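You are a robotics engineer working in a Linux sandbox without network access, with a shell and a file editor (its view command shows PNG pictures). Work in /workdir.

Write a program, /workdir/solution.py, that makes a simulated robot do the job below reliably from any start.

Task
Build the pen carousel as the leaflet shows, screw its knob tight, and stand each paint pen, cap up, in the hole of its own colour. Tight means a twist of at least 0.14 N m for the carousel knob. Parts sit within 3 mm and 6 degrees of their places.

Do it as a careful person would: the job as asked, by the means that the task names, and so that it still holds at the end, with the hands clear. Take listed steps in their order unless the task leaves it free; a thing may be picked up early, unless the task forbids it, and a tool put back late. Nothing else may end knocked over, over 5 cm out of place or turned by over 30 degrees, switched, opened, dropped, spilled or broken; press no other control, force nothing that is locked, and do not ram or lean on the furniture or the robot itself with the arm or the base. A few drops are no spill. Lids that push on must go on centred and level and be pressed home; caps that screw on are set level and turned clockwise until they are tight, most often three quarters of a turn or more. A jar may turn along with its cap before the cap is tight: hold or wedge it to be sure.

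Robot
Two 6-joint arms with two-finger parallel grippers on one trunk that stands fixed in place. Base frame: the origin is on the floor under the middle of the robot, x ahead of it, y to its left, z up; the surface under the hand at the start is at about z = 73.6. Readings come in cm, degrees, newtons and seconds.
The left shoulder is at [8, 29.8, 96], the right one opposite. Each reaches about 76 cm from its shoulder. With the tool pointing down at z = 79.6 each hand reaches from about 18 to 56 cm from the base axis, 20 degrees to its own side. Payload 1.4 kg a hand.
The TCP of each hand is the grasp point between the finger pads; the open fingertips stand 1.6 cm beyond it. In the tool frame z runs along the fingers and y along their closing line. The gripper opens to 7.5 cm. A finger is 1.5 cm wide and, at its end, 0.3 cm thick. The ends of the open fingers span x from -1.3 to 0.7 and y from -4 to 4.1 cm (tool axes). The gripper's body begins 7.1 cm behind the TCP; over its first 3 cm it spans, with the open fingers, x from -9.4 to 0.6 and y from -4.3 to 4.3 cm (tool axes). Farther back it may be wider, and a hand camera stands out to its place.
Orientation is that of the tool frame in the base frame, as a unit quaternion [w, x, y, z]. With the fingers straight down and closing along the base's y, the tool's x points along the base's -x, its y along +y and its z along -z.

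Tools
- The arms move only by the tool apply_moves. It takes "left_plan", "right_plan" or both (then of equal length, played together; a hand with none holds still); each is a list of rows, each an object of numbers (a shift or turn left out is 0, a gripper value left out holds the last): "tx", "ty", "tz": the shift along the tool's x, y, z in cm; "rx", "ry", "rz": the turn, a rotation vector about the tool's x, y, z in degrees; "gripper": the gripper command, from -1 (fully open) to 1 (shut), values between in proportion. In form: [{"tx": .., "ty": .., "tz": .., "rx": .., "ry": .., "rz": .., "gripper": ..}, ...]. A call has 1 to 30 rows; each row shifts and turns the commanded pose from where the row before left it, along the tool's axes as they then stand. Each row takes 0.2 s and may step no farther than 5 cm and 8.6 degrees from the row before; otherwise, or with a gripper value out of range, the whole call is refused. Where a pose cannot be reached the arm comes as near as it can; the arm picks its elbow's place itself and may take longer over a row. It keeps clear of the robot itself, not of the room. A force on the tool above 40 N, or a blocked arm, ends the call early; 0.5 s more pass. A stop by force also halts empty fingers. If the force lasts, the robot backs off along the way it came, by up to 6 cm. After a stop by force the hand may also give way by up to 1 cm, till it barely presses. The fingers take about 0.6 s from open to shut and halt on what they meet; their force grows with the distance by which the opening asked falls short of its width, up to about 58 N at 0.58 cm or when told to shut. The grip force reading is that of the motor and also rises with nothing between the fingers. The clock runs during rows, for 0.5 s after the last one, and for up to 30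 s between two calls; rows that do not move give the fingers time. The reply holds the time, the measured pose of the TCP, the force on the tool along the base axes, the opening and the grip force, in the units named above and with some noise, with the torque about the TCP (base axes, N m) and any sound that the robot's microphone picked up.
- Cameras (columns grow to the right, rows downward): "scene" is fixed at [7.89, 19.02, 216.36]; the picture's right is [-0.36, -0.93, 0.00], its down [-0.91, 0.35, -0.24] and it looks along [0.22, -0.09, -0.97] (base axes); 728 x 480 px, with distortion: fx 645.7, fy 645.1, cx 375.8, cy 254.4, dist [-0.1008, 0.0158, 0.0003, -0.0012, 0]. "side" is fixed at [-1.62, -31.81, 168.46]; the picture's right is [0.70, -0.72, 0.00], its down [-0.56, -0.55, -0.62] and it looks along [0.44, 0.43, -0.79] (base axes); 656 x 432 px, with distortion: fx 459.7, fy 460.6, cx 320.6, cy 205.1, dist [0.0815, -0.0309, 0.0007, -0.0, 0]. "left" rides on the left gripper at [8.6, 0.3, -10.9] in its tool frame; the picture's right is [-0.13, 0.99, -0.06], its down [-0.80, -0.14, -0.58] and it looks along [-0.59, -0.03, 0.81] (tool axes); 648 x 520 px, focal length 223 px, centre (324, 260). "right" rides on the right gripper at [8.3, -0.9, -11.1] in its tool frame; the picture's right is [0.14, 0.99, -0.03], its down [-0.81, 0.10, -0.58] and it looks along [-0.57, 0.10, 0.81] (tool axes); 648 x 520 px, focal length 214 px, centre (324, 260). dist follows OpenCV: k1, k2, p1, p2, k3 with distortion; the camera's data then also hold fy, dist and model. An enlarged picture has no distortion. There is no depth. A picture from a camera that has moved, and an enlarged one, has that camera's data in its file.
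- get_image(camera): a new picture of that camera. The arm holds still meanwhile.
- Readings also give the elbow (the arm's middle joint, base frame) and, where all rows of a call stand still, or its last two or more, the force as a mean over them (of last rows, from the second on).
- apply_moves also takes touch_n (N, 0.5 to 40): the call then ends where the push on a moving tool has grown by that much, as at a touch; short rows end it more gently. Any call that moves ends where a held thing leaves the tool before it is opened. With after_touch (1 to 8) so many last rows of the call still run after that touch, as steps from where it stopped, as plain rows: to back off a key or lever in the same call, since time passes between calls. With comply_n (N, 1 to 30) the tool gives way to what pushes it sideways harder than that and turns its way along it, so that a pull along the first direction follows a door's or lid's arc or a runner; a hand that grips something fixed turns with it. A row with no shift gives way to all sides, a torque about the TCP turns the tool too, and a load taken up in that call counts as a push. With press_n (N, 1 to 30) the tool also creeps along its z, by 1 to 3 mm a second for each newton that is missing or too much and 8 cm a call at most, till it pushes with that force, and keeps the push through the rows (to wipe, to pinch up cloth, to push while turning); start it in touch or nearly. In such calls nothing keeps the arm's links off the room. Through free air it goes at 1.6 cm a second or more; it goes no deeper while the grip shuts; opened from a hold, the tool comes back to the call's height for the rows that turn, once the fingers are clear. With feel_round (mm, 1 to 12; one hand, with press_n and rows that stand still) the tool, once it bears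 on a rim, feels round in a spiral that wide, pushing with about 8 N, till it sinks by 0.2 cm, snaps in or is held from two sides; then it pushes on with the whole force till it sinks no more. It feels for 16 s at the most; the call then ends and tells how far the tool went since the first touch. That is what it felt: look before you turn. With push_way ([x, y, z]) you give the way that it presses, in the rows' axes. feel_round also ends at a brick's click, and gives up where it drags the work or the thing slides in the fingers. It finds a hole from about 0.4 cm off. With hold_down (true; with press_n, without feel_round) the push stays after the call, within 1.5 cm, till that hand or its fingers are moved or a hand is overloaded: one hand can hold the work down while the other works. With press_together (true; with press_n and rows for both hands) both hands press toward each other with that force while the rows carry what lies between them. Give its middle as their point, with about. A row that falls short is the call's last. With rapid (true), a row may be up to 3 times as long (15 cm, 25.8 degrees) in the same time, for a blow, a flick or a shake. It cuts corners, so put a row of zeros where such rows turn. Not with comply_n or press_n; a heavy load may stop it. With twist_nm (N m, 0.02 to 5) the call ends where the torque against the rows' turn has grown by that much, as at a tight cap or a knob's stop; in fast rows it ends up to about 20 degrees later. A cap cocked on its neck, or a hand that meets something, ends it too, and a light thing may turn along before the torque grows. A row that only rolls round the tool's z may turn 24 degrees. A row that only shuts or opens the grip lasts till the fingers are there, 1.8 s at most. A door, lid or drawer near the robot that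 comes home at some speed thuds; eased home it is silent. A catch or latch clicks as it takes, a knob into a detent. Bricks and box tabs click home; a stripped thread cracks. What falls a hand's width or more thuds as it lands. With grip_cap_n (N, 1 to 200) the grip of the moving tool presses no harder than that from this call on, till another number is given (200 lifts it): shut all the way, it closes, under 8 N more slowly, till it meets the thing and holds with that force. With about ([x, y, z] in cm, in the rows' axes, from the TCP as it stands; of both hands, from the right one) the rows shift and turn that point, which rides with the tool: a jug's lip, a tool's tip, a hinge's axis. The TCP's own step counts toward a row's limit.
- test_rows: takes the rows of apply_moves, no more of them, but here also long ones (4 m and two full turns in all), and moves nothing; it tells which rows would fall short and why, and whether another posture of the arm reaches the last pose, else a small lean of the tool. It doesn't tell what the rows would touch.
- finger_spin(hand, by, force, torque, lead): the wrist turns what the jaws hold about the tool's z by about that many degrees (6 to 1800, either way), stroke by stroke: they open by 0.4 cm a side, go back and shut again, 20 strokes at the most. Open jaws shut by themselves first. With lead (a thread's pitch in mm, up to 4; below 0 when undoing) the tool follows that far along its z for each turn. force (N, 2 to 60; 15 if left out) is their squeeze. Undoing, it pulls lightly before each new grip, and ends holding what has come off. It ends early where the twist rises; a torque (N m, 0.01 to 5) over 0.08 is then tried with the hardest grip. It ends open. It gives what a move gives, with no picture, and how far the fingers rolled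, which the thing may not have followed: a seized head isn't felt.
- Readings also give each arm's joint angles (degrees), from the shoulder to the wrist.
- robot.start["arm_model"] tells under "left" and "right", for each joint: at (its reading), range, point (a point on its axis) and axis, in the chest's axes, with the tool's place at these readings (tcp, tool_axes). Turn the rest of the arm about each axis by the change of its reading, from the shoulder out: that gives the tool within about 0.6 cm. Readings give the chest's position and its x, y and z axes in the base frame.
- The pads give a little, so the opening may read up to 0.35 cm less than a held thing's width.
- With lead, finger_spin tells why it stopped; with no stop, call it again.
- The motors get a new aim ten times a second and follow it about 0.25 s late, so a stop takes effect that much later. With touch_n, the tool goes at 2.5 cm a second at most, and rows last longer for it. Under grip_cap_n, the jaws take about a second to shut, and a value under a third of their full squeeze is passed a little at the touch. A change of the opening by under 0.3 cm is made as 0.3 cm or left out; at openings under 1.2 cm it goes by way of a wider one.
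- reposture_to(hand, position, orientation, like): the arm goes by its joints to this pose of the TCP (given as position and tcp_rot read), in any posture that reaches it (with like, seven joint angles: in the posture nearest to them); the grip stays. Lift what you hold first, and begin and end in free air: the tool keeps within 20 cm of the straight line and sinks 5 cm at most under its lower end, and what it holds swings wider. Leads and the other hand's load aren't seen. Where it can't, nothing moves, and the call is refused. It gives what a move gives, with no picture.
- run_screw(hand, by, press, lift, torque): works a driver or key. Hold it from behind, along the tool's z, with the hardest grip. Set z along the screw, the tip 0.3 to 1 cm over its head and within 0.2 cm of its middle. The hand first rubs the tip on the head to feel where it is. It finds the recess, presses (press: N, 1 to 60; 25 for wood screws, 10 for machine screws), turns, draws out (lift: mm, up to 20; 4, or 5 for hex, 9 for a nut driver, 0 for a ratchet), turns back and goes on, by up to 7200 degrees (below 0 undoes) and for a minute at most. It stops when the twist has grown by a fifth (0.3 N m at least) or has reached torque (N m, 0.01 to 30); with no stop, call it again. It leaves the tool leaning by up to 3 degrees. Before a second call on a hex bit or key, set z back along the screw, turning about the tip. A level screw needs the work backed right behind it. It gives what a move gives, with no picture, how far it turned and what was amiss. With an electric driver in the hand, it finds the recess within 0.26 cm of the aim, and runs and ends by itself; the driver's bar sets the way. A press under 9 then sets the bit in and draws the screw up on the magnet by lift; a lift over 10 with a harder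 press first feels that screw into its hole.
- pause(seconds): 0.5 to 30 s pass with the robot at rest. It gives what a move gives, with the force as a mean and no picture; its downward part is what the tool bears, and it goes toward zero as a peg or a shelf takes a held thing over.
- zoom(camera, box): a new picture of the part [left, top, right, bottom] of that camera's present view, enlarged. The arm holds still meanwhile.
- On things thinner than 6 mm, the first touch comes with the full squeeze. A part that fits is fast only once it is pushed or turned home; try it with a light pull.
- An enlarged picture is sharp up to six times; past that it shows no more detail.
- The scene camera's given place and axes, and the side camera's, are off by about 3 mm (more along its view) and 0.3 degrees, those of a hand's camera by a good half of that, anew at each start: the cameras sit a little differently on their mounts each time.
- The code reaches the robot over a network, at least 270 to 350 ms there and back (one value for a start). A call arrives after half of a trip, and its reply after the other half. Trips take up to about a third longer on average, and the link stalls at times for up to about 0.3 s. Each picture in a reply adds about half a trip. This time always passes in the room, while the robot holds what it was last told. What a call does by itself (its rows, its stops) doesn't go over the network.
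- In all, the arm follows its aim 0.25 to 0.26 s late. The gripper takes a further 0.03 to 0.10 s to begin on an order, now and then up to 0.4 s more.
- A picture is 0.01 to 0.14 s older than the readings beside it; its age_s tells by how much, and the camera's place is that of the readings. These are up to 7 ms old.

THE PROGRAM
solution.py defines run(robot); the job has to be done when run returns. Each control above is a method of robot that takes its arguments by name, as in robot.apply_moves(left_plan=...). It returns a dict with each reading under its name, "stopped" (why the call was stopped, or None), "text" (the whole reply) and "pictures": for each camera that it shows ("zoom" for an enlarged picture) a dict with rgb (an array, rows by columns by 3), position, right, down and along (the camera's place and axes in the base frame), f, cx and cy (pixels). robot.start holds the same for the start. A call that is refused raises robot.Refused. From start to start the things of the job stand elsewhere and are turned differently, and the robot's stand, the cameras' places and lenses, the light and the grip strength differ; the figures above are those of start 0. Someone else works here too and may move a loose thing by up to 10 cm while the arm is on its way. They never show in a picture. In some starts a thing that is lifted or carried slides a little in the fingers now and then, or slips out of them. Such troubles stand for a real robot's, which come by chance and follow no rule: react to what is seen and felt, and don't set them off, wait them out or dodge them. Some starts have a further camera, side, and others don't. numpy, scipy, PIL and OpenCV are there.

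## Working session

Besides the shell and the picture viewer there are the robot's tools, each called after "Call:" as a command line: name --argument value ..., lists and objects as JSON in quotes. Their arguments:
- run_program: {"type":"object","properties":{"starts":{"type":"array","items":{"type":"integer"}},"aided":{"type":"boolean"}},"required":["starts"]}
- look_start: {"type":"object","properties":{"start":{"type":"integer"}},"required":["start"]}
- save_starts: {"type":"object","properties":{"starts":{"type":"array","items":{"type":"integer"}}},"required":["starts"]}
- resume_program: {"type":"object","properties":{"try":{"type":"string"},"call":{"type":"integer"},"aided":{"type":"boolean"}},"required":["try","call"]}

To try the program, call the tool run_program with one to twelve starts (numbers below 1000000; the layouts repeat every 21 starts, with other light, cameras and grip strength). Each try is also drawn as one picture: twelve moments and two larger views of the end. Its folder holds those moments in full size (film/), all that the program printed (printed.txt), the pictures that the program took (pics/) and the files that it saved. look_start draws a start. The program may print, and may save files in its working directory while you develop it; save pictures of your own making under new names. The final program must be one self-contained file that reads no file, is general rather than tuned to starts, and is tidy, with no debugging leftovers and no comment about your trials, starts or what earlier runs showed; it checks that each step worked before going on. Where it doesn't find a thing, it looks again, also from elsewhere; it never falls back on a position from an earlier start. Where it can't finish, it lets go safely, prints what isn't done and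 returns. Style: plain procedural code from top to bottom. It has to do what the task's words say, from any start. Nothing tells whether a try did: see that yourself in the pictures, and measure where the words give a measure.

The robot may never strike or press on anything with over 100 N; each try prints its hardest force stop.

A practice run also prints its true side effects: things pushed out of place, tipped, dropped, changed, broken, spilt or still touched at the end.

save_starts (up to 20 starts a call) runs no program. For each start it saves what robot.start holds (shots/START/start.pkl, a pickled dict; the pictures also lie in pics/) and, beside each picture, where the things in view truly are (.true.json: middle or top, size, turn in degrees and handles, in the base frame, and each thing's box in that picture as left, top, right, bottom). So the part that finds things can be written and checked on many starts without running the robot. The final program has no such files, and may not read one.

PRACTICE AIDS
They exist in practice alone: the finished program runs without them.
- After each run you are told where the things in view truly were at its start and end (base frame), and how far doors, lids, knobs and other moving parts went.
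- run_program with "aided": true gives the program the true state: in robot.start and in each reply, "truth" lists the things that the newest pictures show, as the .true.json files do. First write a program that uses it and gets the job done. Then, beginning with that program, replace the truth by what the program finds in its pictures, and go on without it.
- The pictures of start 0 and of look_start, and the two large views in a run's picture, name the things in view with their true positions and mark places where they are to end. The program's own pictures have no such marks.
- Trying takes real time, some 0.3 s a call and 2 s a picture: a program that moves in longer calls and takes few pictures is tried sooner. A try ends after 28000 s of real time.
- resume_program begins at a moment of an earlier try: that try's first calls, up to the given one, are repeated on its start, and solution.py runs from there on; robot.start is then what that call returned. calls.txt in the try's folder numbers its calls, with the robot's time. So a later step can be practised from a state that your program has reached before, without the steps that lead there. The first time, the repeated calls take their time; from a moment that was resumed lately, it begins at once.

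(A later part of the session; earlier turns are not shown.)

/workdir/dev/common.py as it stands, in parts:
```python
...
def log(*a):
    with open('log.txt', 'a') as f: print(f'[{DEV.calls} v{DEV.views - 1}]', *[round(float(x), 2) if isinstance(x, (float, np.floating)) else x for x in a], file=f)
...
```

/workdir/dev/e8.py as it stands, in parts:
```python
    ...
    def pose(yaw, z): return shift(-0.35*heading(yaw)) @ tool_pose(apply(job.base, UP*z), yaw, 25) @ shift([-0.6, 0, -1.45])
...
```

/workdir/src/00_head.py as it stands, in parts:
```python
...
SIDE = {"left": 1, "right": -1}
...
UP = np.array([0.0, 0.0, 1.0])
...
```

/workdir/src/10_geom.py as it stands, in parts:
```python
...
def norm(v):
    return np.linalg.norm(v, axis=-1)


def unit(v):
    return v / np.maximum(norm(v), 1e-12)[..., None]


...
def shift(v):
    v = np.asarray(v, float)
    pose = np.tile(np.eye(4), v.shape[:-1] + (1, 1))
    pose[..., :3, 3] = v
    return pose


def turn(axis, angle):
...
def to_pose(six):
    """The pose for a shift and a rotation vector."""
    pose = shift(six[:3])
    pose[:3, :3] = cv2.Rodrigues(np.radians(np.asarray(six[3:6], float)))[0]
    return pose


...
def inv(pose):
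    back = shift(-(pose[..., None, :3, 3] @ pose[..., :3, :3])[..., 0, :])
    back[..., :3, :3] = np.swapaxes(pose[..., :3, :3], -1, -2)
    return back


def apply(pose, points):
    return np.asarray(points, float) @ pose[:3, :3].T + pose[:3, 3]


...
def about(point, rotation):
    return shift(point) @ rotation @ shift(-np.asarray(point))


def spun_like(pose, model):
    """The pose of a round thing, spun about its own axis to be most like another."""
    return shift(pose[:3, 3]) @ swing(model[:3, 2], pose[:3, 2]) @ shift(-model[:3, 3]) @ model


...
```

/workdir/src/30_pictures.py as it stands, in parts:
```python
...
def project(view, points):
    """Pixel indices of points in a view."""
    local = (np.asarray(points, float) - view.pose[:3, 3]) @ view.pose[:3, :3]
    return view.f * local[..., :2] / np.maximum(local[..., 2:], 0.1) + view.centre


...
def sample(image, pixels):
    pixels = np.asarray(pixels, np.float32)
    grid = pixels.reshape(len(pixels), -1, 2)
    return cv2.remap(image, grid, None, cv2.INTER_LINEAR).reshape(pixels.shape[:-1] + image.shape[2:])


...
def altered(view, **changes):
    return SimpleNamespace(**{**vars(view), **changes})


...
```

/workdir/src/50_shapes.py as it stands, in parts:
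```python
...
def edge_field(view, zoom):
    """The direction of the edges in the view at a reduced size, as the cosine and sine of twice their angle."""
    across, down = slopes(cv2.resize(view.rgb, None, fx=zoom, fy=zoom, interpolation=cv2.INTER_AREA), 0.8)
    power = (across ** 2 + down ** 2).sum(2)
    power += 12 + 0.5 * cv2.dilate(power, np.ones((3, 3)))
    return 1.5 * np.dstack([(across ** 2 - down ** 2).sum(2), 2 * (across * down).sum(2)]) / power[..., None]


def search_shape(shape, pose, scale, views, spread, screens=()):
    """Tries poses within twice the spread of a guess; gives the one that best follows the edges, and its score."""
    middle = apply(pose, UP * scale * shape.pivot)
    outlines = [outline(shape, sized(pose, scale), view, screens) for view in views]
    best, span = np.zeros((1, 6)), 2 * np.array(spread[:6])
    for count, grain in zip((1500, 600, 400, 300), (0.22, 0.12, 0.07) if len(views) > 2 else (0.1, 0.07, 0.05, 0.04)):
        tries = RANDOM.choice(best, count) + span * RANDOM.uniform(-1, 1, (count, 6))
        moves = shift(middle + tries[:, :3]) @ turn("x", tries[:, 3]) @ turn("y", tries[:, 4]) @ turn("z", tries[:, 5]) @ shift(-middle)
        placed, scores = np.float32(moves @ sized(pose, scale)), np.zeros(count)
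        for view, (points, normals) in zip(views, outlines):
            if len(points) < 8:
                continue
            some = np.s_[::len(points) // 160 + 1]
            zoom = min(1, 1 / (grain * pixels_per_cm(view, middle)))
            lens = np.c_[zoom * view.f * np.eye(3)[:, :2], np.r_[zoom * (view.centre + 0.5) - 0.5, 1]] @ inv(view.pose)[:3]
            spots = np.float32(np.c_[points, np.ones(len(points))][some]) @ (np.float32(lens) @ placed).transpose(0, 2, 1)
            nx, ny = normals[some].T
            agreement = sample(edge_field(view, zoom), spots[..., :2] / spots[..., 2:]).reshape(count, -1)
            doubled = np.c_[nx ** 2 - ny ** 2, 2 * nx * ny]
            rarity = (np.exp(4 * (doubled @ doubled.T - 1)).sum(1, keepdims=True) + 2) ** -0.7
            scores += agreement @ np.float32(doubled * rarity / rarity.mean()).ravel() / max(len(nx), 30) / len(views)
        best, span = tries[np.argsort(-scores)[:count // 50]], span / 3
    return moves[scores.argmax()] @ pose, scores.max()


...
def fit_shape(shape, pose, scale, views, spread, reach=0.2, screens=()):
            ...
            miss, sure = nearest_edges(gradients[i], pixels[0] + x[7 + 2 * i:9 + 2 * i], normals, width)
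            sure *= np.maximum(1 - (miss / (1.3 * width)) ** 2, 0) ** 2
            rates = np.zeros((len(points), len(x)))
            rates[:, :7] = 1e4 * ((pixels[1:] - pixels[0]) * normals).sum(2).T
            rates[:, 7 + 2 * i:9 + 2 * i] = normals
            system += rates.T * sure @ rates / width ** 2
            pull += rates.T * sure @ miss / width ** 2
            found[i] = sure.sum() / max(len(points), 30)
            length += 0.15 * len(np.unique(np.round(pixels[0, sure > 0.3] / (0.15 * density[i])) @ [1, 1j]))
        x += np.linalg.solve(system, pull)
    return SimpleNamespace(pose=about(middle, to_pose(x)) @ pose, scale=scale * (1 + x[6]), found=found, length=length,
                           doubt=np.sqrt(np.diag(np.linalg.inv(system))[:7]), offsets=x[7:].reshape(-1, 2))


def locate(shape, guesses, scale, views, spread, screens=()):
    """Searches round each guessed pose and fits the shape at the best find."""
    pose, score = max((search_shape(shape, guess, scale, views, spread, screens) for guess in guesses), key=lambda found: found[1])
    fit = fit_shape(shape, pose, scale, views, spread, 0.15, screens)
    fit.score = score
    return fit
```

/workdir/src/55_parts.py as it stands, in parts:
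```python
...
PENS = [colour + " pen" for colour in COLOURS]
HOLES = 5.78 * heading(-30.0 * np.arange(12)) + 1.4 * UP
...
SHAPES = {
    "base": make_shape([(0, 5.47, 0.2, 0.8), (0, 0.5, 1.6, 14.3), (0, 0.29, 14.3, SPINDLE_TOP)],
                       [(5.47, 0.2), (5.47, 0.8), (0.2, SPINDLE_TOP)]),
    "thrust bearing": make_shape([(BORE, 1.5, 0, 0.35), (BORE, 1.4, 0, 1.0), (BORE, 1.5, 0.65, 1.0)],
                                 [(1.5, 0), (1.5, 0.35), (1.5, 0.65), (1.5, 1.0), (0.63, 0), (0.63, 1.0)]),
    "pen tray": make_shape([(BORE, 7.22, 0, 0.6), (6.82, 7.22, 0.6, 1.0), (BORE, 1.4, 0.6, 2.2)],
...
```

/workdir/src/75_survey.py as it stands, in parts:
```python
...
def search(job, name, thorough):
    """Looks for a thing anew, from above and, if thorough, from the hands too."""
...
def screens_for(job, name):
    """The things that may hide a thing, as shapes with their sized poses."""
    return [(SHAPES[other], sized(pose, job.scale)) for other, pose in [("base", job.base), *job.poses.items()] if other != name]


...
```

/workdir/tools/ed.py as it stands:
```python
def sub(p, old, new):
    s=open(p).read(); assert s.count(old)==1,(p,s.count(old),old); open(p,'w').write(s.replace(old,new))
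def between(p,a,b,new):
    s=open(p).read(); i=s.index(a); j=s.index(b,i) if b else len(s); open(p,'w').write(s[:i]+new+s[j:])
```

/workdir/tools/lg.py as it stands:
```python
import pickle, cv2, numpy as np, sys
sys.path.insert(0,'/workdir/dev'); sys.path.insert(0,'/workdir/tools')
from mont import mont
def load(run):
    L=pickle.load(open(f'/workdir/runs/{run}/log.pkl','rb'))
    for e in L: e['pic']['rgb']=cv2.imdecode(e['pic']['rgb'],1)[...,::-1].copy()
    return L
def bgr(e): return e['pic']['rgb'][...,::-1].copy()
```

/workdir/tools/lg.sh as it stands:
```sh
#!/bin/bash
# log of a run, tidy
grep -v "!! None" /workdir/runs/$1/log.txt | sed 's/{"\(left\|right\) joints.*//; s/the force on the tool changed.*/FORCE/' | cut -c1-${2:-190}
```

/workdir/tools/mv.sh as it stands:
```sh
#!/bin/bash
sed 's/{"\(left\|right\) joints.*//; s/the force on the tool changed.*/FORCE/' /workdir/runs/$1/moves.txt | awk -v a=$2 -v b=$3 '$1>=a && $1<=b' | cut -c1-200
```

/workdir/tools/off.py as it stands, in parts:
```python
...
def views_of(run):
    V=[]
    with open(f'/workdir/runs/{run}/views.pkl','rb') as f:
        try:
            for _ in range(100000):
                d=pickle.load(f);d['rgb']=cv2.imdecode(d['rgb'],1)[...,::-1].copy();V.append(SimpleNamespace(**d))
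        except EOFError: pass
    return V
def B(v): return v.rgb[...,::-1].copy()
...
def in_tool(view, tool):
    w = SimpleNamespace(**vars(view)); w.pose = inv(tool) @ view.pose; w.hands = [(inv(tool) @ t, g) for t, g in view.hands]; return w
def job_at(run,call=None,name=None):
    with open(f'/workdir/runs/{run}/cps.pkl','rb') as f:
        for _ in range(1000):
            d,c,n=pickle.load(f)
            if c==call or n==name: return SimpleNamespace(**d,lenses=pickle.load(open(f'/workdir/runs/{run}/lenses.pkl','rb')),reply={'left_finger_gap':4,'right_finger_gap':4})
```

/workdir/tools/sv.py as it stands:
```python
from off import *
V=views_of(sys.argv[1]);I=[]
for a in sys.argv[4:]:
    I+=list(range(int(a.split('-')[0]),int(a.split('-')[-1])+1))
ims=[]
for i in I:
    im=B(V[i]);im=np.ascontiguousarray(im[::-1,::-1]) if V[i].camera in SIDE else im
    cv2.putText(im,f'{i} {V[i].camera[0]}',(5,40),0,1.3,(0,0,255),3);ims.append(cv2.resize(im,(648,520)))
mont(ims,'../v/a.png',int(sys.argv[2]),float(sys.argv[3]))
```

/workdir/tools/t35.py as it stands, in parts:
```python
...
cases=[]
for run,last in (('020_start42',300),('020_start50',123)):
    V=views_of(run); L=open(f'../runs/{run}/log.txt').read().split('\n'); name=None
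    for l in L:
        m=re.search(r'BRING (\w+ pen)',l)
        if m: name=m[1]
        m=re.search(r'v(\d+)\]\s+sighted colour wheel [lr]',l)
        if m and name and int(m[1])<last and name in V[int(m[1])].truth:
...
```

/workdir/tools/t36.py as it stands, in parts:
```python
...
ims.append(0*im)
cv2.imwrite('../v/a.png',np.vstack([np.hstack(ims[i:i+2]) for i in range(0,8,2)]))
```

View /workdir/v/a.png

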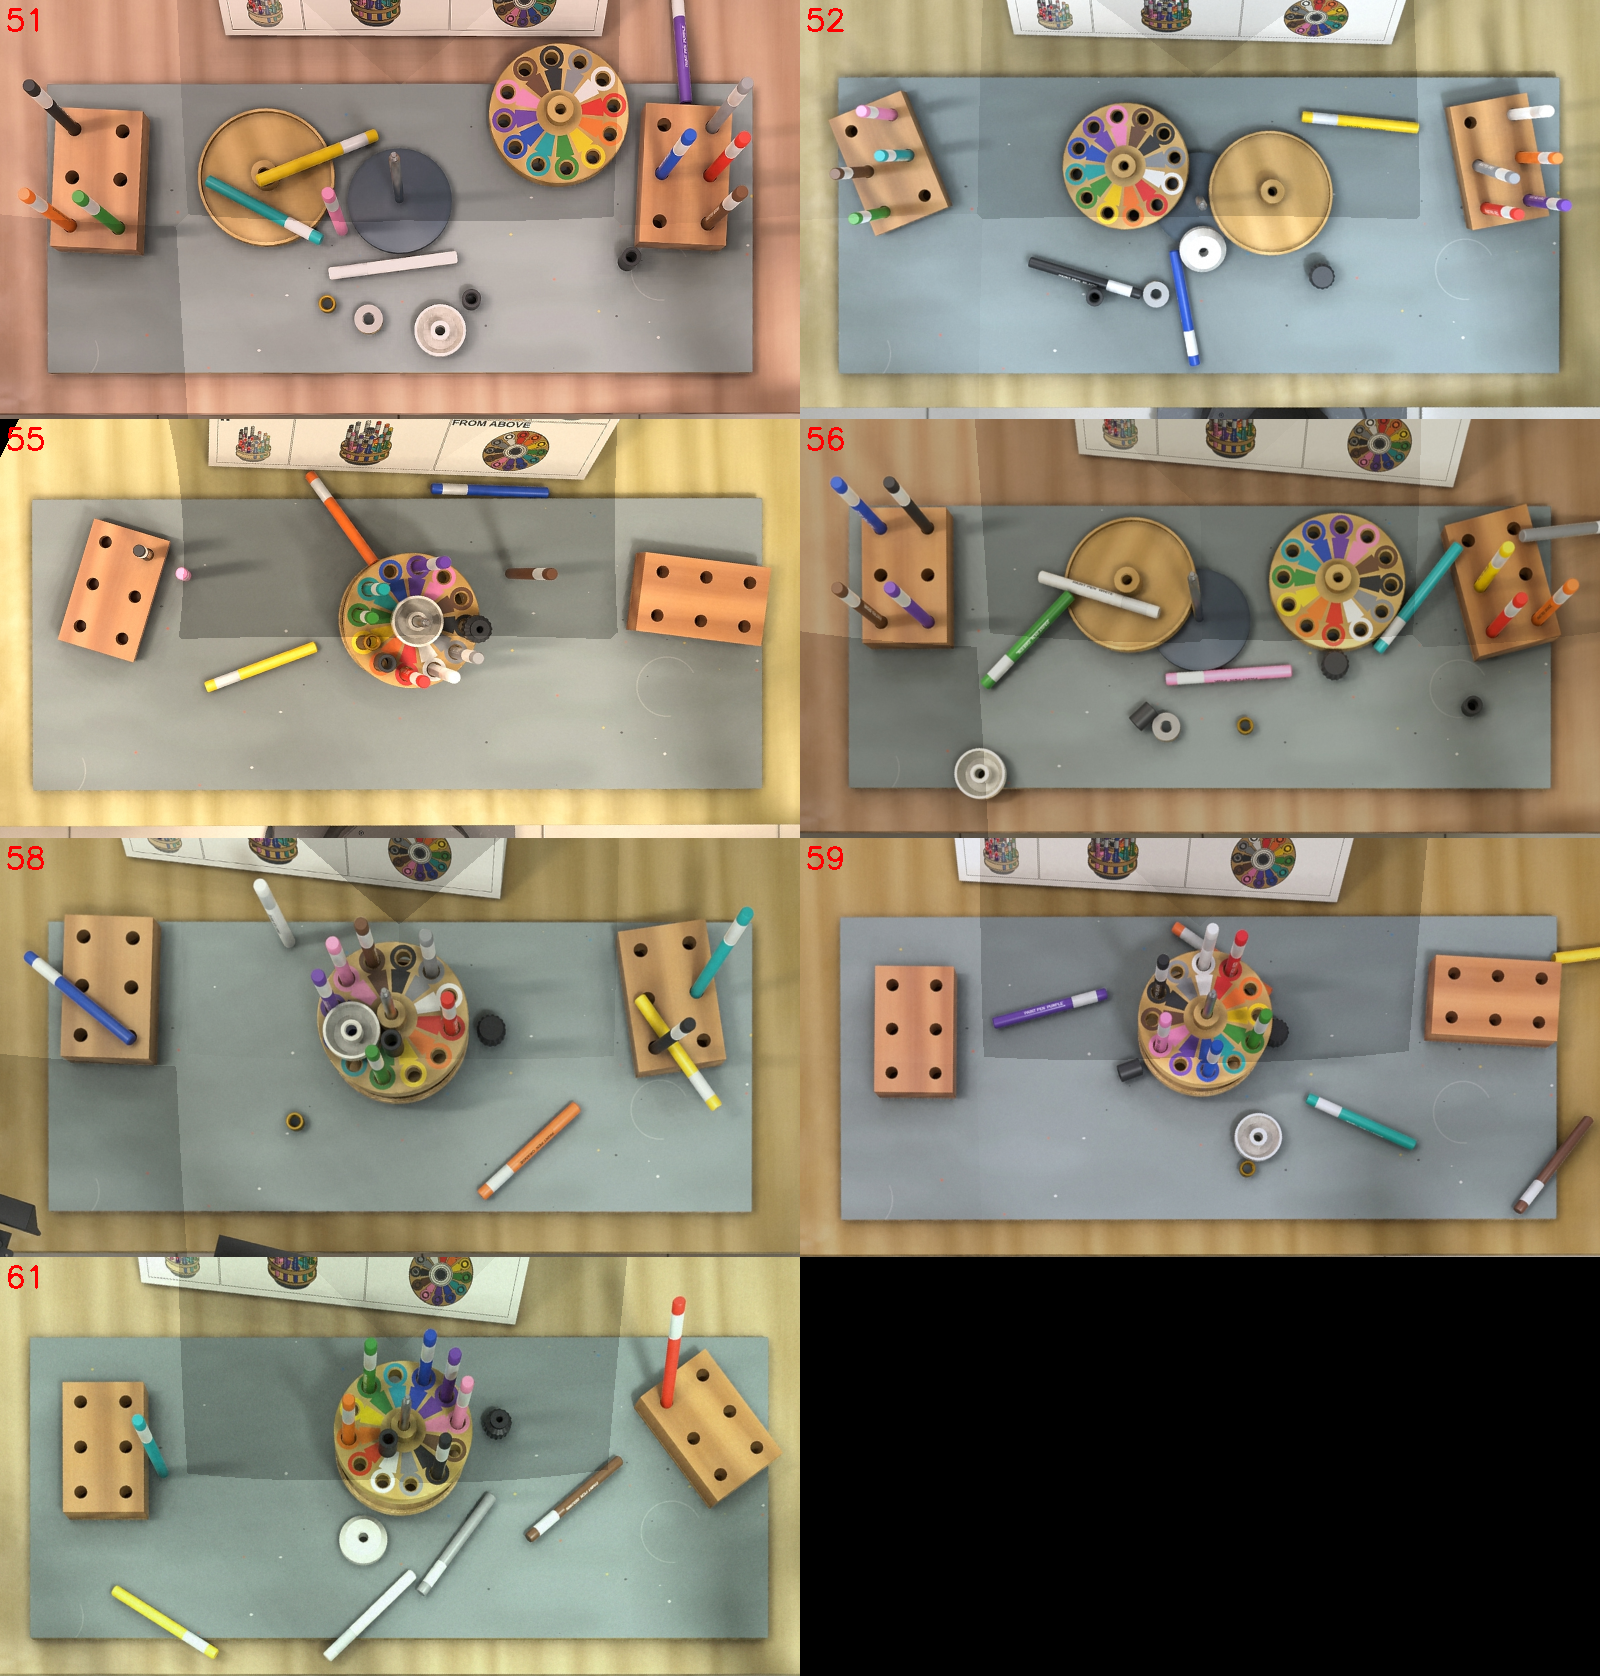

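```bash
cd /workdir && tools/lg.sh 021_start59 175 | awk '/BRING colour/{f=1} /done colour/{f=0} f'; tools/lg.sh 021_start55 175 | awk '/BRING short/{f=1} /SEARCH/{f=0} f'; tools/mv.sh 021_start55 115 118;  tools/lg.sh 021_start59 175 | awk '/BRING white/{f=1} /done white/{f=0} f' | head -20; tools/mv.sh 021_start59 500 506 | sed "s/{'touch_n': \([0-9]\)}/t\1/; s/ M \[[^]]*\]//; s/gap [0-9. ]*//"
```

```text
[196 v78] BRING colour wheel home_sites
[196 v78]  plan ('right', 35, 0.0, 2.5, 'base', array([48.1 ,  0.93, 80.39]))
[200 v80]   sighted colour wheel r [0.64 0.71] moved [0.08 0.08 0.11] [-0.09 -0.27  0.05] truth d[ 0.81 -0.01 -0.07] tilt 0
[207 v81]   grip [0.67 0.67 0.67] [110.5 111.  109.8] moved [0.03 0.13 0.15] [-0.03 -1.24 -0.03] gap 2.6 truth d[ 0.76 -0.06  0.04] tilt 1
[209 v82]   grip [0.67 0.67 0.42] [107.2 109.3  77.2] moved [-0. -0. -0.] [0.04 0.03 0.01] gap 2.6 truth d[ 0.66 -0.09  0.11] tilt 2
[216 v82]   lowered 4 [0.21 0.   0.12]
[219 v83]   sighted colour wheel r [0.73] moved [0.13 0.02 0.1 ] [-0.03 -0.24  0.09] truth d[0.63 0.05 0.04] tilt 0
[111 v47] BRING short spacer home_sites
[111 v47]  plan ('right', 45, 2.1, 2.4, 'base', array([50.52,  6.02, 79.36]))
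[115 v49]   sighted short spacer r [0.75 0.73] moved [ 0.2  -0.   -0.15] [-0.81 -0.03 -0.  ] truth d[-0.01  0.05  0.23] tilt 0
[117 v49]   !! stopped in row 4 (right hand): FORCE
[118 v49]   BLOCKED [-0.08 -0.03  4.88]
[118 v49]   NO PICK gap 3.88
116 r 2 {'touch_n': 6} [38.79, -34.71, 76.73] lag [-0.05 -0.01  0.04] F [0.5, 0.8, 0.0] M [0.02, 0.0, 0.05] gap 3.88 0.1   
117 r 4 {'touch_n': 6} [38.81, -34.73, 75.36] lag [-0.09  0.09 -0.48] F [1.0, 0.0, 0.7] M [0.01, 0.05, -0.02] gap 3.88 0.1 [ 0.07 -0.12  1.  ] stopped in row 4 (right hand): FORCE
118 r 2  [38.71, -34.65, 79.25] lag [ 0.15 -0.08  0.11] F [0.2, -0.1, -0.2] M [-0.01, -0.03, -0.04] gap 3.88 0.1   
[486 v160] BRING white pen home_sites
[486 v160]  plan ('right', 45, 0.0, 3.0, 'colour wheel', array([53.61,  1.12, 77.3 ]))
[490 v162]   sighted white pen r [0.69 0.69] moved [-0.23 -0.23  0.23] [ 0.9   0.32 -0.  ] 
[496 v163]   sighted colour wheel s [0.69] moved [ 0.11 -0.09 -0.27] [-0.01 -0.    1.08] truth d[ 0.71 -0.07 -0.34] tilt 0
[496 v163]   wheel turned 1.08
[498 v164]   grip [0.57 0.49 0.56] [20.4 16.5 20.2] moved [0.19 0.06 0.06] [0.56 1.33 0.33] gap 1.12 
[501 v165]   GRIP [0.58 0.59 0.54] [20.7 21.1 20.2] moved [ 0.12  0.11 -0.01] [ 0.73 -0.73  0.69] gap 1.12 
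[501 v165]   sighted colour wheel r [0.69] moved [ 0.1  -0.02  0.05] [-0.   -0.    0.13] truth d[ 0.7   0.01 -0.01] tilt 0
[506 v165]   MISSED 3 [0.28 0.14 0.57]
[509 v166]   GRIP [0.57 0.57 0.62] [20.2 20.6 21.3] moved [-0.33 -0.62  1.14] [0.85 4.04 0.39] gap 1.12 
[511 v167]   GRIP [0.55 0.56 0.69] [19.3 19.3 23.2] moved [ 1.24  0.01 -1.02] [ 0.52 -6.79  1.27] gap 1.12 
[513 v168]   grip [0.57 0.58 0.58] [20.8 20.8 20.8] moved [-0.02 -0.   -0.  ] [0.78 0.2  0.85] gap 1.12 
[517 v169]   GRIP [0.58 0.56 0.62] [20.7 20.4 21.6] moved [-0.62 -0.59 -0.03] [-0.72  6.12 -1.61] gap 1.12 
[517 v169]   sighted colour wheel r [0.65] moved [ 0.03 -0.01  0.06] [ 0.    0.   -0.03] truth d[ 0.64  0.02 -0.01] tilt 0
[524 v169]   MISSED 3 [0.43 0.27 0.54]
[527 v170]   GRIP [0.56 0.52 0.58] [19.1 18.6 20.7] moved [0.77 0.17 0.11] [-1.44 -5.86 -0.59] gap 1.12 
[529 v171]   grip [0.58 0.58 0.57] [21.  21.  19.9] moved [-0.02 -0.   -0.02] [-0.57  0.35 -0.52] gap 1.12 
[533 v172]   grip [0.61 0.58 0.6 ] [21.1 19.5 20.2] moved [ 0.01 -0.01  0.  ] [ 0.14 -0.12  0.19] gap 1.12 
[533 v172]   sighted colour wheel r [0.62] moved [0.01 0.05 0.06] [-0.   -0.    0.02] truth d[ 0.62  0.08 -0.  ] tilt 0
[538 v172]   eased 4 [ 0.01 -0.07 -0.05]
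500 r 2 t6 [52.87, 0.43, 94.36] lag [ 0.16 -0.21 -0.27] F [0.2, -0.3, 0.1] [0.03 0.1  0.26]  
502 r 2 t6 [52.78, 0.25, 93.74] lag [ 0.23 -0.31 -0.13] F [0.3, 0.2, 0.3] [-0.04  0.17  0.03]  
503 r 1 t6 [52.85, 0.01, 93.44] lag [ 0.23 -0.26  0.14] F [-1.4, 0.2, 0.1] [-0.07 -0.02 -0.28]  
504 r 1  [52.85, 0.05, 93.36] lag [ 0.27 -0.3  -0.03] F [0.0, -0.1, 0.6] [-0.01  0.04  0.6 ]  
505 r 1  [52.89, 0.08, 93.34] lag [ 0.22 -0.32 -0.26] F [0.3, 0.8, -0.3] [0.08 0.04 0.58]  
506 r 1  [52.99, 0.13, 93.31] lag [ 0.07 -0.38 -0.48] F [0.1, -0.2, 3.3] [0.29 0.12 0.57]  
```

```bash
cd /workdir && tools/lg.sh 021_start59 175 | awk '/done colour/{f=1} /BRING/&&f{exit} f' | head -12; cd tools; export OPENBLAS_NUM_THREADS=1; python3 sv.py 021_start59 3 0.8 164-167 169 172
```

```text
[219 v83] done colour wheel tries 1 cpu 52.14 wall 430.26 MB 263
[219 v83]  plan ('left', 35, 0.0, 1.6, 'base', array([48.11,  0.93, 83.08]))
[226 v85]   sighted long spacer l [0.81 0.83] moved [ 0.05 -0.02  0.04] [-0.44 -0.82 -0.  ] truth d[ 0.54 -0.03 -0.15] tilt 0
[232 v85] DROP long spacer 7 12 [46.27  5.2  91.25]
[232 v85]  plan ('right', 30, 0.0, 3.0, 'base', array([48.12,  0.93, 85.57]))
[238 v87]   sighted nib dish r [0.87 0.88] moved [ 0.25  0.12 -0.11] [ 0.05 -0.32  0.  ] truth d[ 0.71  0.04 -0.22] tilt 0
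[244 v87] DROP nib dish 8 17 [38.03 -6.89 92.21]
[244 v87]  plan ('right', 45, 0.0, 3.0, 'base', array([48.13,  0.92, 87.1 ]))
[248 v89]   sighted brass collar r [0.75 0.78] moved [ 0.26  0.18 -0.18] [ 1.02 -0.88  0.01] truth d[ 0.71  0.04 -0.27] tilt 0
[256 v89]   NO PICK gap 1.15
[256 v89]  plan ('left', 45, 0.0, 3.0, 'base', array([48.14,  0.92, 88.72]))
[264 v91]   sighted knob l [0.54 0.59] moved [-0.01  0.1   0.04] [ 0.28  0.2  -0.  ] 
```

View /workdir/v/a.png

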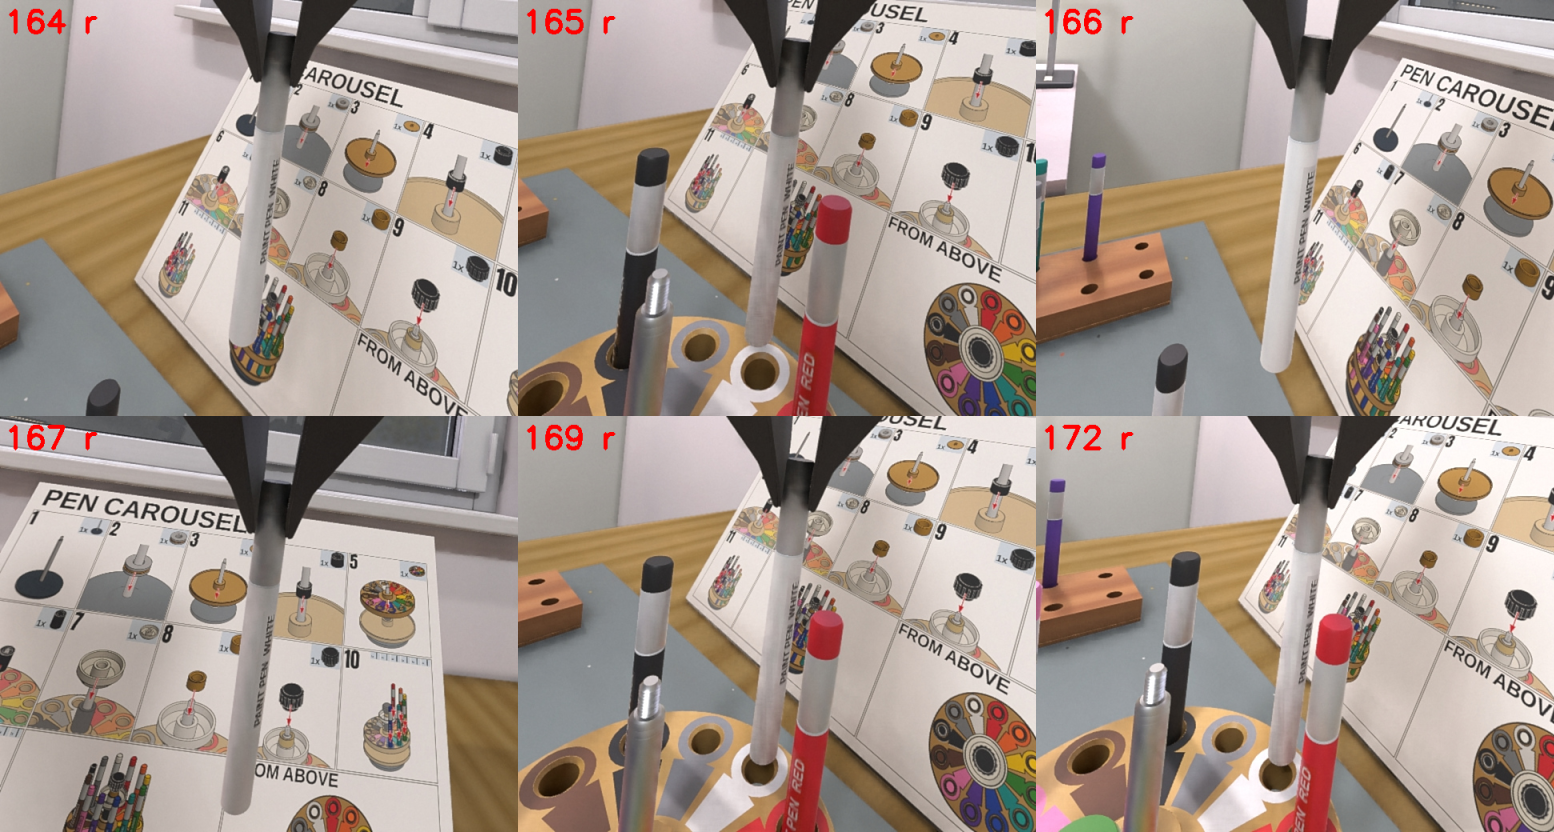

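```bash
cd /workdir/tools && export OPENBLAS_NUM_THREADS=1 && cat > t37.py <<'EOF'
# collect pen-in-hand cases with a reference grip from a joint fit of all views of that carry
from off import *
import re
cases=[]
for run,last in (('020_start42',300),('020_start50',123),('021_start55',999),('021_start58',999),('021_start59',999),('021_start61',999)):
    V=views_of(run); L=open(f'../runs/{run}/log.txt').read().split('\n'); name=None; cur=[]
    job=job_at(run,name='survey')
    for l in L:
        m=re.search(r'BRING (\w+ pen)',l)
        if m: name=m[1]; job=job_at(run,name=name)
        if ' plan ' in l or 'MISSED' in l or 'STUCK' in l: cur=[]
        m=re.search(r'v(\d+)\]\s+(grip|GRIP)',l)
        if m and name: cur.append(int(m[1]))
        m=re.search(r'v(\d+)\]\s+sighted colour wheel [lr]',l)
        if m and name and not (run=='021_start61' and name=='pink pen'):
            v=V[int(m[1])];hi=list(SIDE).index(v.camera);tool=v.hands[hi][0]
            fw=locate(SHAPES['colour wheel'],[job.poses['colour wheel']],job.scale,[v],[0.1,0.1,0.05,0,0,2.5,0],screens_for(job,'colour wheel'))
            hole=apply(fw.pose,job.scale*HOLES[PENS.index(name)]); g=inv(tool)@shift(hole+(1.7 if run<'021' else .8)*UP); g=shift([0,-apply(g,11.8*job.scale*UP)[1],0])@g
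            vs=[altered(in_tool(V[i],V[i].hands[hi][0]),hands=[(np.eye(4),1.72)],truth=None) for i in cur[-2:]]
            sh=altered(SHAPES[name],pivot=11.8)
            f=max((locate(sh,[g],job.scale,vs,[0.25,0.1,0.25,.7,1.2,.7,0]) for _ in range(6)),key=lambda f:f.length)
            cases.append((run,cur[-2:],name,job.scale,vs,f.pose))
pickle.dump(cases,open('/tmp/pencases.pkl','wb'));print(len(cases))
ims=[]
for run,cur,name,sc,vs,g in cases:
    v=vs[-1];a,z=np.meshgrid(np.linspace(-1,1,30),np.arange(14.5,-1.5,-0.03))
    Q=spun_like(g,np.eye(4)); side=unit(np.cross(g[:3,2],g[:3,3]-v.pose[:3,3])); fw=np.cross(g[:3,2],side)
    pts=g[:3,3]+sc*(z[...,None]*g[:3,2]+a[...,None]*side+0.6*fw)
    im=sample(B(v),project(v,pts))
    for zz in (0,9.5,12.3,13.5): y=int((14.5-zz)/0.03); cv2.line(im,(0,y),(9,y),(0,0,255))
    ims.append(im)
cv2.imwrite('../v/a.png',np.hstack(ims))
EOF
python3 t37.py
```

```text
60
```

View /workdir/v/a.png

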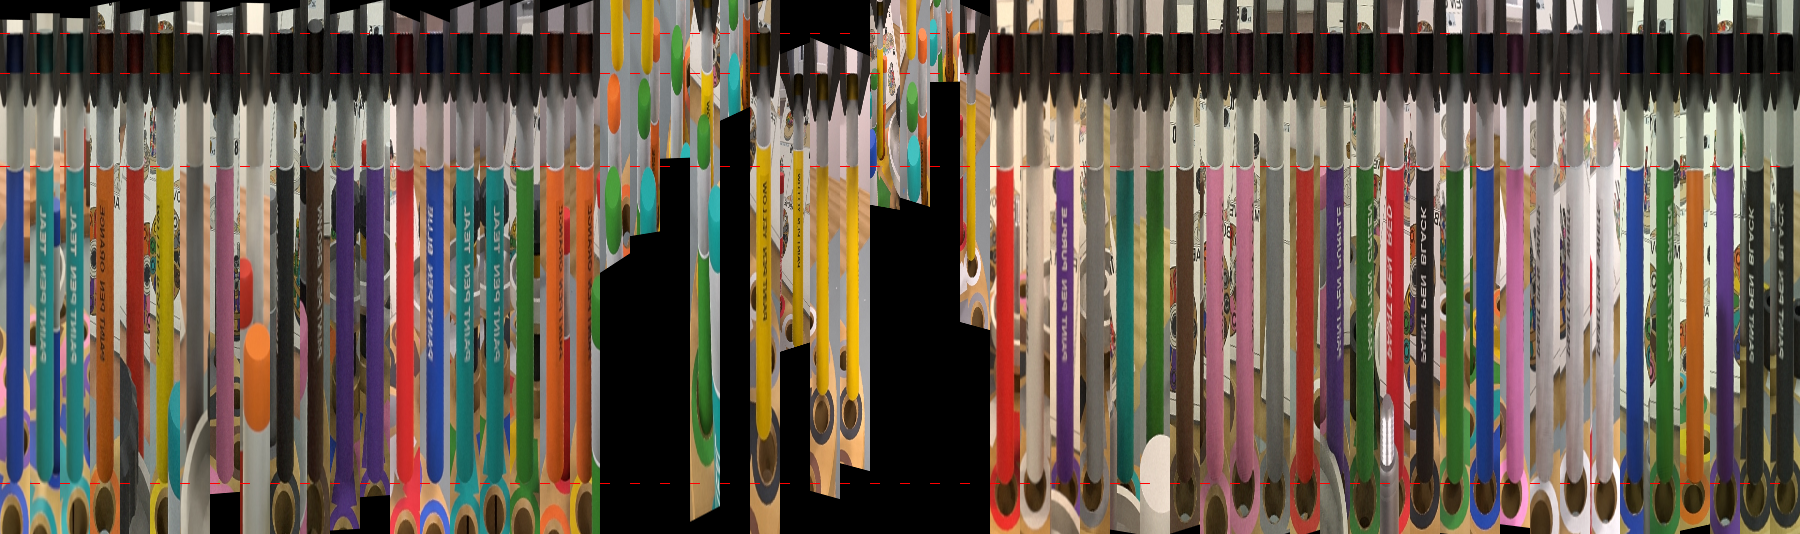

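```bash
cd /workdir/tools && export OPENBLAS_NUM_THREADS=1 && cat > t38.py <<'EOF'
from off import *
cases=[c for c in pickle.load(open('/tmp/pencases.pkl','rb')) if not (c[0]=='020_start50' and c[1][-1]>123)]
def mg(name,sc,g,vs,hyps):
    sh=altered(SHAPES[name],pivot=11.8); best=0; out=g
    for slide,side,pivot,margin in hyps:
        f=locate(sh,[g],sc,vs,[slide,side,slide,.7,pivot,.7,0])
        if f.found.max()>.22 and f.length>best*margin: out,best=f.pose,f.length
    return out
A=[(.15,.15,.6,1),(.5,.15,.4,1.18),(.5,.15,10,1.18)]
rules={'old':(A,1,[(.03,.03,.12,1),(.5,.03,.4,1.18),(.5,.03,10,1.18)]),
'joint':(A,2,[(.15,.1,.6,1),(.5,.1,.4,1.03),(.5,.1,10,1.06)]),
'joint2':([(.2,.15,.8,1),(.5,.15,.4,1.1),(.3,.15,8,1.1)],2,[(.2,.1,1,1),(.5,.1,.4,1.05),(.3,.1,8,1.05)]),
'joint3':([(.2,.15,.8,1),(.5,.15,.4,1.18),(.5,.15,10,1.18)],2,[(.25,.15,1,1),(.5,.15,.4,1.06),(.5,.15,10,1.06)]),
}
for label in sys.argv[1:]:
    h1,n,h2=rules[label]
    for kind in ('plain','slide','swing'):
        rng=np.random.default_rng(2);E=[]
        for run,cur,name,sc,vs,g in cases:
            fw=np.cross([0,1,0],g[:3,2]); piv=apply(g,11.8*sc*UP)
            g0=shift(fw*rng.normal(0,.25)+rng.normal(0,.06,3))@about(piv,to_pose(np.r_[0,0,0,rng.normal(0,[.6,1,.6])]))@g
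            if kind=='slide': g0=shift(g[:3,2]*rng.uniform(.3,.8))@g0
            if kind=='swing': g0=about(piv,turn('y',rng.choice([-1,1])*rng.uniform(4,12)))@g0
            g1=mg(name,sc,g0,vs[:1],h1); g2=mg(name,sc,g1,vs[-n:],h2)
            E.append([norm((x-g)[:3,3]) for x in (g0,g1,g2)])
        E=np.array(E); print(label,kind,'median',np.median(E,0),'>0.15',(E>.15).sum(0),'>0.6',(E>.6).sum(0),len(E),[c[2][:5] for c,e in zip(cases,E) if e[2]>.15][:8],flush=True)
EOF
(python3 t38.py old joint & python3 t38.py joint2 joint3; wait) | sort
```

```text
joint plain median [0.29 0.01 0.01] >0.15 [39  0  1] >0.6 [3 0 0] 46 ['orang']
joint slide median [0.65 0.03 0.  ] >0.15 [46 13  2] >0.6 [24  8  2] 46 ['white', 'white']
joint swing median [1.69 0.1  0.01] >0.15 [46 22  5] >0.6 [45 19  4] 46 ['white', 'purpl', 'green', 'white', 'black']
joint2 plain median [0.29 0.01 0.  ] >0.15 [39  0  0] >0.6 [3 0 0] 46 []
joint2 slide median [0.65 0.02 0.  ] >0.15 [46  8  2] >0.6 [24  2  1] 46 ['white', 'white']
joint2 swing median [1.69 0.07 0.01] >0.15 [46 17  6] >0.6 [45 13  4] 46 ['white', 'purpl', 'teal ', 'grey ', 'green', 'white']
joint3 plain median [0.29 0.01 0.  ] >0.15 [39  0  0] >0.6 [3 0 0] 46 []
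joint3 slide median [0.65 0.02 0.  ] >0.15 [46 10  2] >0.6 [24  5  1] 46 ['white', 'teal ']
joint3 swing median [1.69 0.14 0.01] >0.15 [46 23  7] >0.6 [45 20  6] 46 ['white', 'brown', 'purpl', 'orang', 'grey ', 'green', 'white']
old plain median [0.29 0.01 0.02] >0.15 [39  0  0] >0.6 [3 0 0] 46 []
old slide median [0.65 0.04 0.03] >0.15 [46 17 10] >0.6 [24 10  6] 46 ['white', 'black', 'purpl', 'teal ', 'pink ', 'grey ', 'red p', 'white']
old swing median [1.69 0.38 0.15] >0.15 [46 27 23] >0.6 [45 21 17] 46 ['white', 'black', 'brown', 'purpl', 'red p', 'blue ', 'teal ', 'green']
```

```bash
cd /workdir/tools && export OPENBLAS_NUM_THREADS=1 && python3 - <<'EOF'
s=open('t38.py').read()
s=s.replace("f=locate(sh,[g],sc,vs,[slide,side,slide,.7,pivot,.7,0])","f=locate(sh,[g],sc,vs,[slide,side,slide,5*side,pivot,5*side,0])\n        if margin==1: g=f.pose")
s=s.replace("rules={","""rules={'c1':([(.2,.15,.8,1),(.5,.03,.4,1.1),(.3,.03,8,1.1)],2,[(.2,.15,.8,1),(.5,.03,.4,1.05),(.3,.03,8,1.05)]),
'c2':([(.2,.15,.8,1),(.5,.03,.4,1.08),(.1,.03,10,1.08),(.5,.03,5,1.08)],2,[(.2,.15,.8,1),(.5,.03,.4,1.04),(.1,.03,10,1.04),(.5,.03,5,1.04)]),
""")
open('t38.py','w').write(s)
EOF
(python3 t38.py c1 & python3 t38.py c2; wait) | sort
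```

```text
c1 plain median [0.29 0.01 0.  ] >0.15 [39  0  0] >0.6 [3 0 0] 46 []
c1 slide median [0.65 0.02 0.01] >0.15 [46  6  3] >0.6 [24  5  2] 46 ['grey ', 'white', 'purpl']
c1 swing median [1.69 0.09 0.01] >0.15 [46 19  8] >0.6 [45 16  6] 46 ['teal ', 'white', 'orang', 'green', 'green', 'white', 'orang', 'black']
c2 plain median [0.29 0.01 0.  ] >0.15 [39  0  0] >0.6 [3 0 0] 46 []
c2 slide median [0.65 0.02 0.  ] >0.15 [46  6  2] >0.6 [24  3  2] 46 ['grey ', 'white']
c2 swing median [1.69 0.04 0.01] >0.15 [46 15  6] >0.6 [45 13  2] 46 ['white', 'teal ', 'orang', 'white', 'white', 'orang']
```

```bash
cd /workdir && export OPENBLAS_NUM_THREADS=1 && python3 - <<'EOF'
import sys; sys.path.insert(0,'tools')
from ed import *
p='src/50_shapes.py'
sub(p,'''            nx, ny = normals[some].T
            agreement = sample(edge_field(view, zoom), spots[..., :2] / spots[..., 2:]).reshape(count, -1)
            doubled = np.c_[nx ** 2 - ny ** 2, 2 * nx * ny]
            rarity = (np.exp(4 * (doubled @ doubled.T - 1)).sum(1, keepdims=True) + 2) ** -0.7
            scores += agreement @ np.float32(doubled * rarity / rarity.mean()).ravel() / max(len(nx), 30) / len(views)
''','''            edges = sample(edge_field(view, zoom), spots[..., :2] / spots[..., 2:]).reshape(count, -1)
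            wanted = doubled(normals[some]) * rarity(normals[some])[:, None]
            scores += edges @ np.float32(wanted).ravel() / max(len(wanted), 30) / len(views)
''')
sub(p,'''def search_shape(''','''def doubled(normals):
    """The cosine and sine of twice the angle of each normal."""
    nx, ny = np.moveaxis(normals, -1, 0)
    return np.stack([nx ** 2 - ny ** 2, 2 * nx * ny], -1)


def rarity(normals):
    """Weights that let the few edges of one direction count against the many of another."""
    weights = (np.exp(4 * (doubled(normals) @ doubled(normals).T - 1)).sum(1) + 2) ** -0.7
    return weights / weights.mean()


def search_shape(''')
sub(p,'''            length += 0.15 * len(np.unique(np.round(pixels[0, sure > 0.3] / (0.15 * density[i])) @ [1, 1j]))
''','''            distinct = np.unique(np.round(pixels[0] / (0.15 * density[i])) @ [1, 1j], return_index=True)[1]
            length += 0.15 * (sure[distinct] > 0.3) @ rarity(normals[distinct])
''')
s=open('tools/t38.py').read()
s=s.replace("rules={","""rules={'c3':([(.2,.15,.8,1),(.5,.03,.4,1.1),(.1,.03,10,1.1),(.5,.03,5,1.1)],2,[(.2,.15,.8,1),(.5,.03,.4,1.1),(.1,.03,10,1.1),(.5,.03,5,1.1)]),
""")
open('tools/t38.py','w').write(s)
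EOF
cd tools; (python3 t38.py c3 & python3 t38.py c2; wait) | sort
```

```text
c2 plain median [0.29 0.01 0.  ] >0.15 [39  0  0] >0.6 [3 0 0] 46 []
c2 slide median [0.65 0.01 0.  ] >0.15 [46  3  2] >0.6 [24  3  2] 46 ['white', 'purpl']
c2 swing median [1.69 0.03 0.01] >0.15 [46 11  3] >0.6 [45 11  1] 46 ['white', 'orang', 'white']
c3 plain median [0.29 0.01 0.  ] >0.15 [39  0  0] >0.6 [3 0 0] 46 []
c3 slide median [0.65 0.01 0.  ] >0.15 [46  4  2] >0.6 [24  3  2] 46 ['white', 'purpl']
c3 swing median [1.69 0.03 0.01] >0.15 [46  9  3] >0.6 [45  9  1] 46 ['purpl', 'orang', 'white']
```

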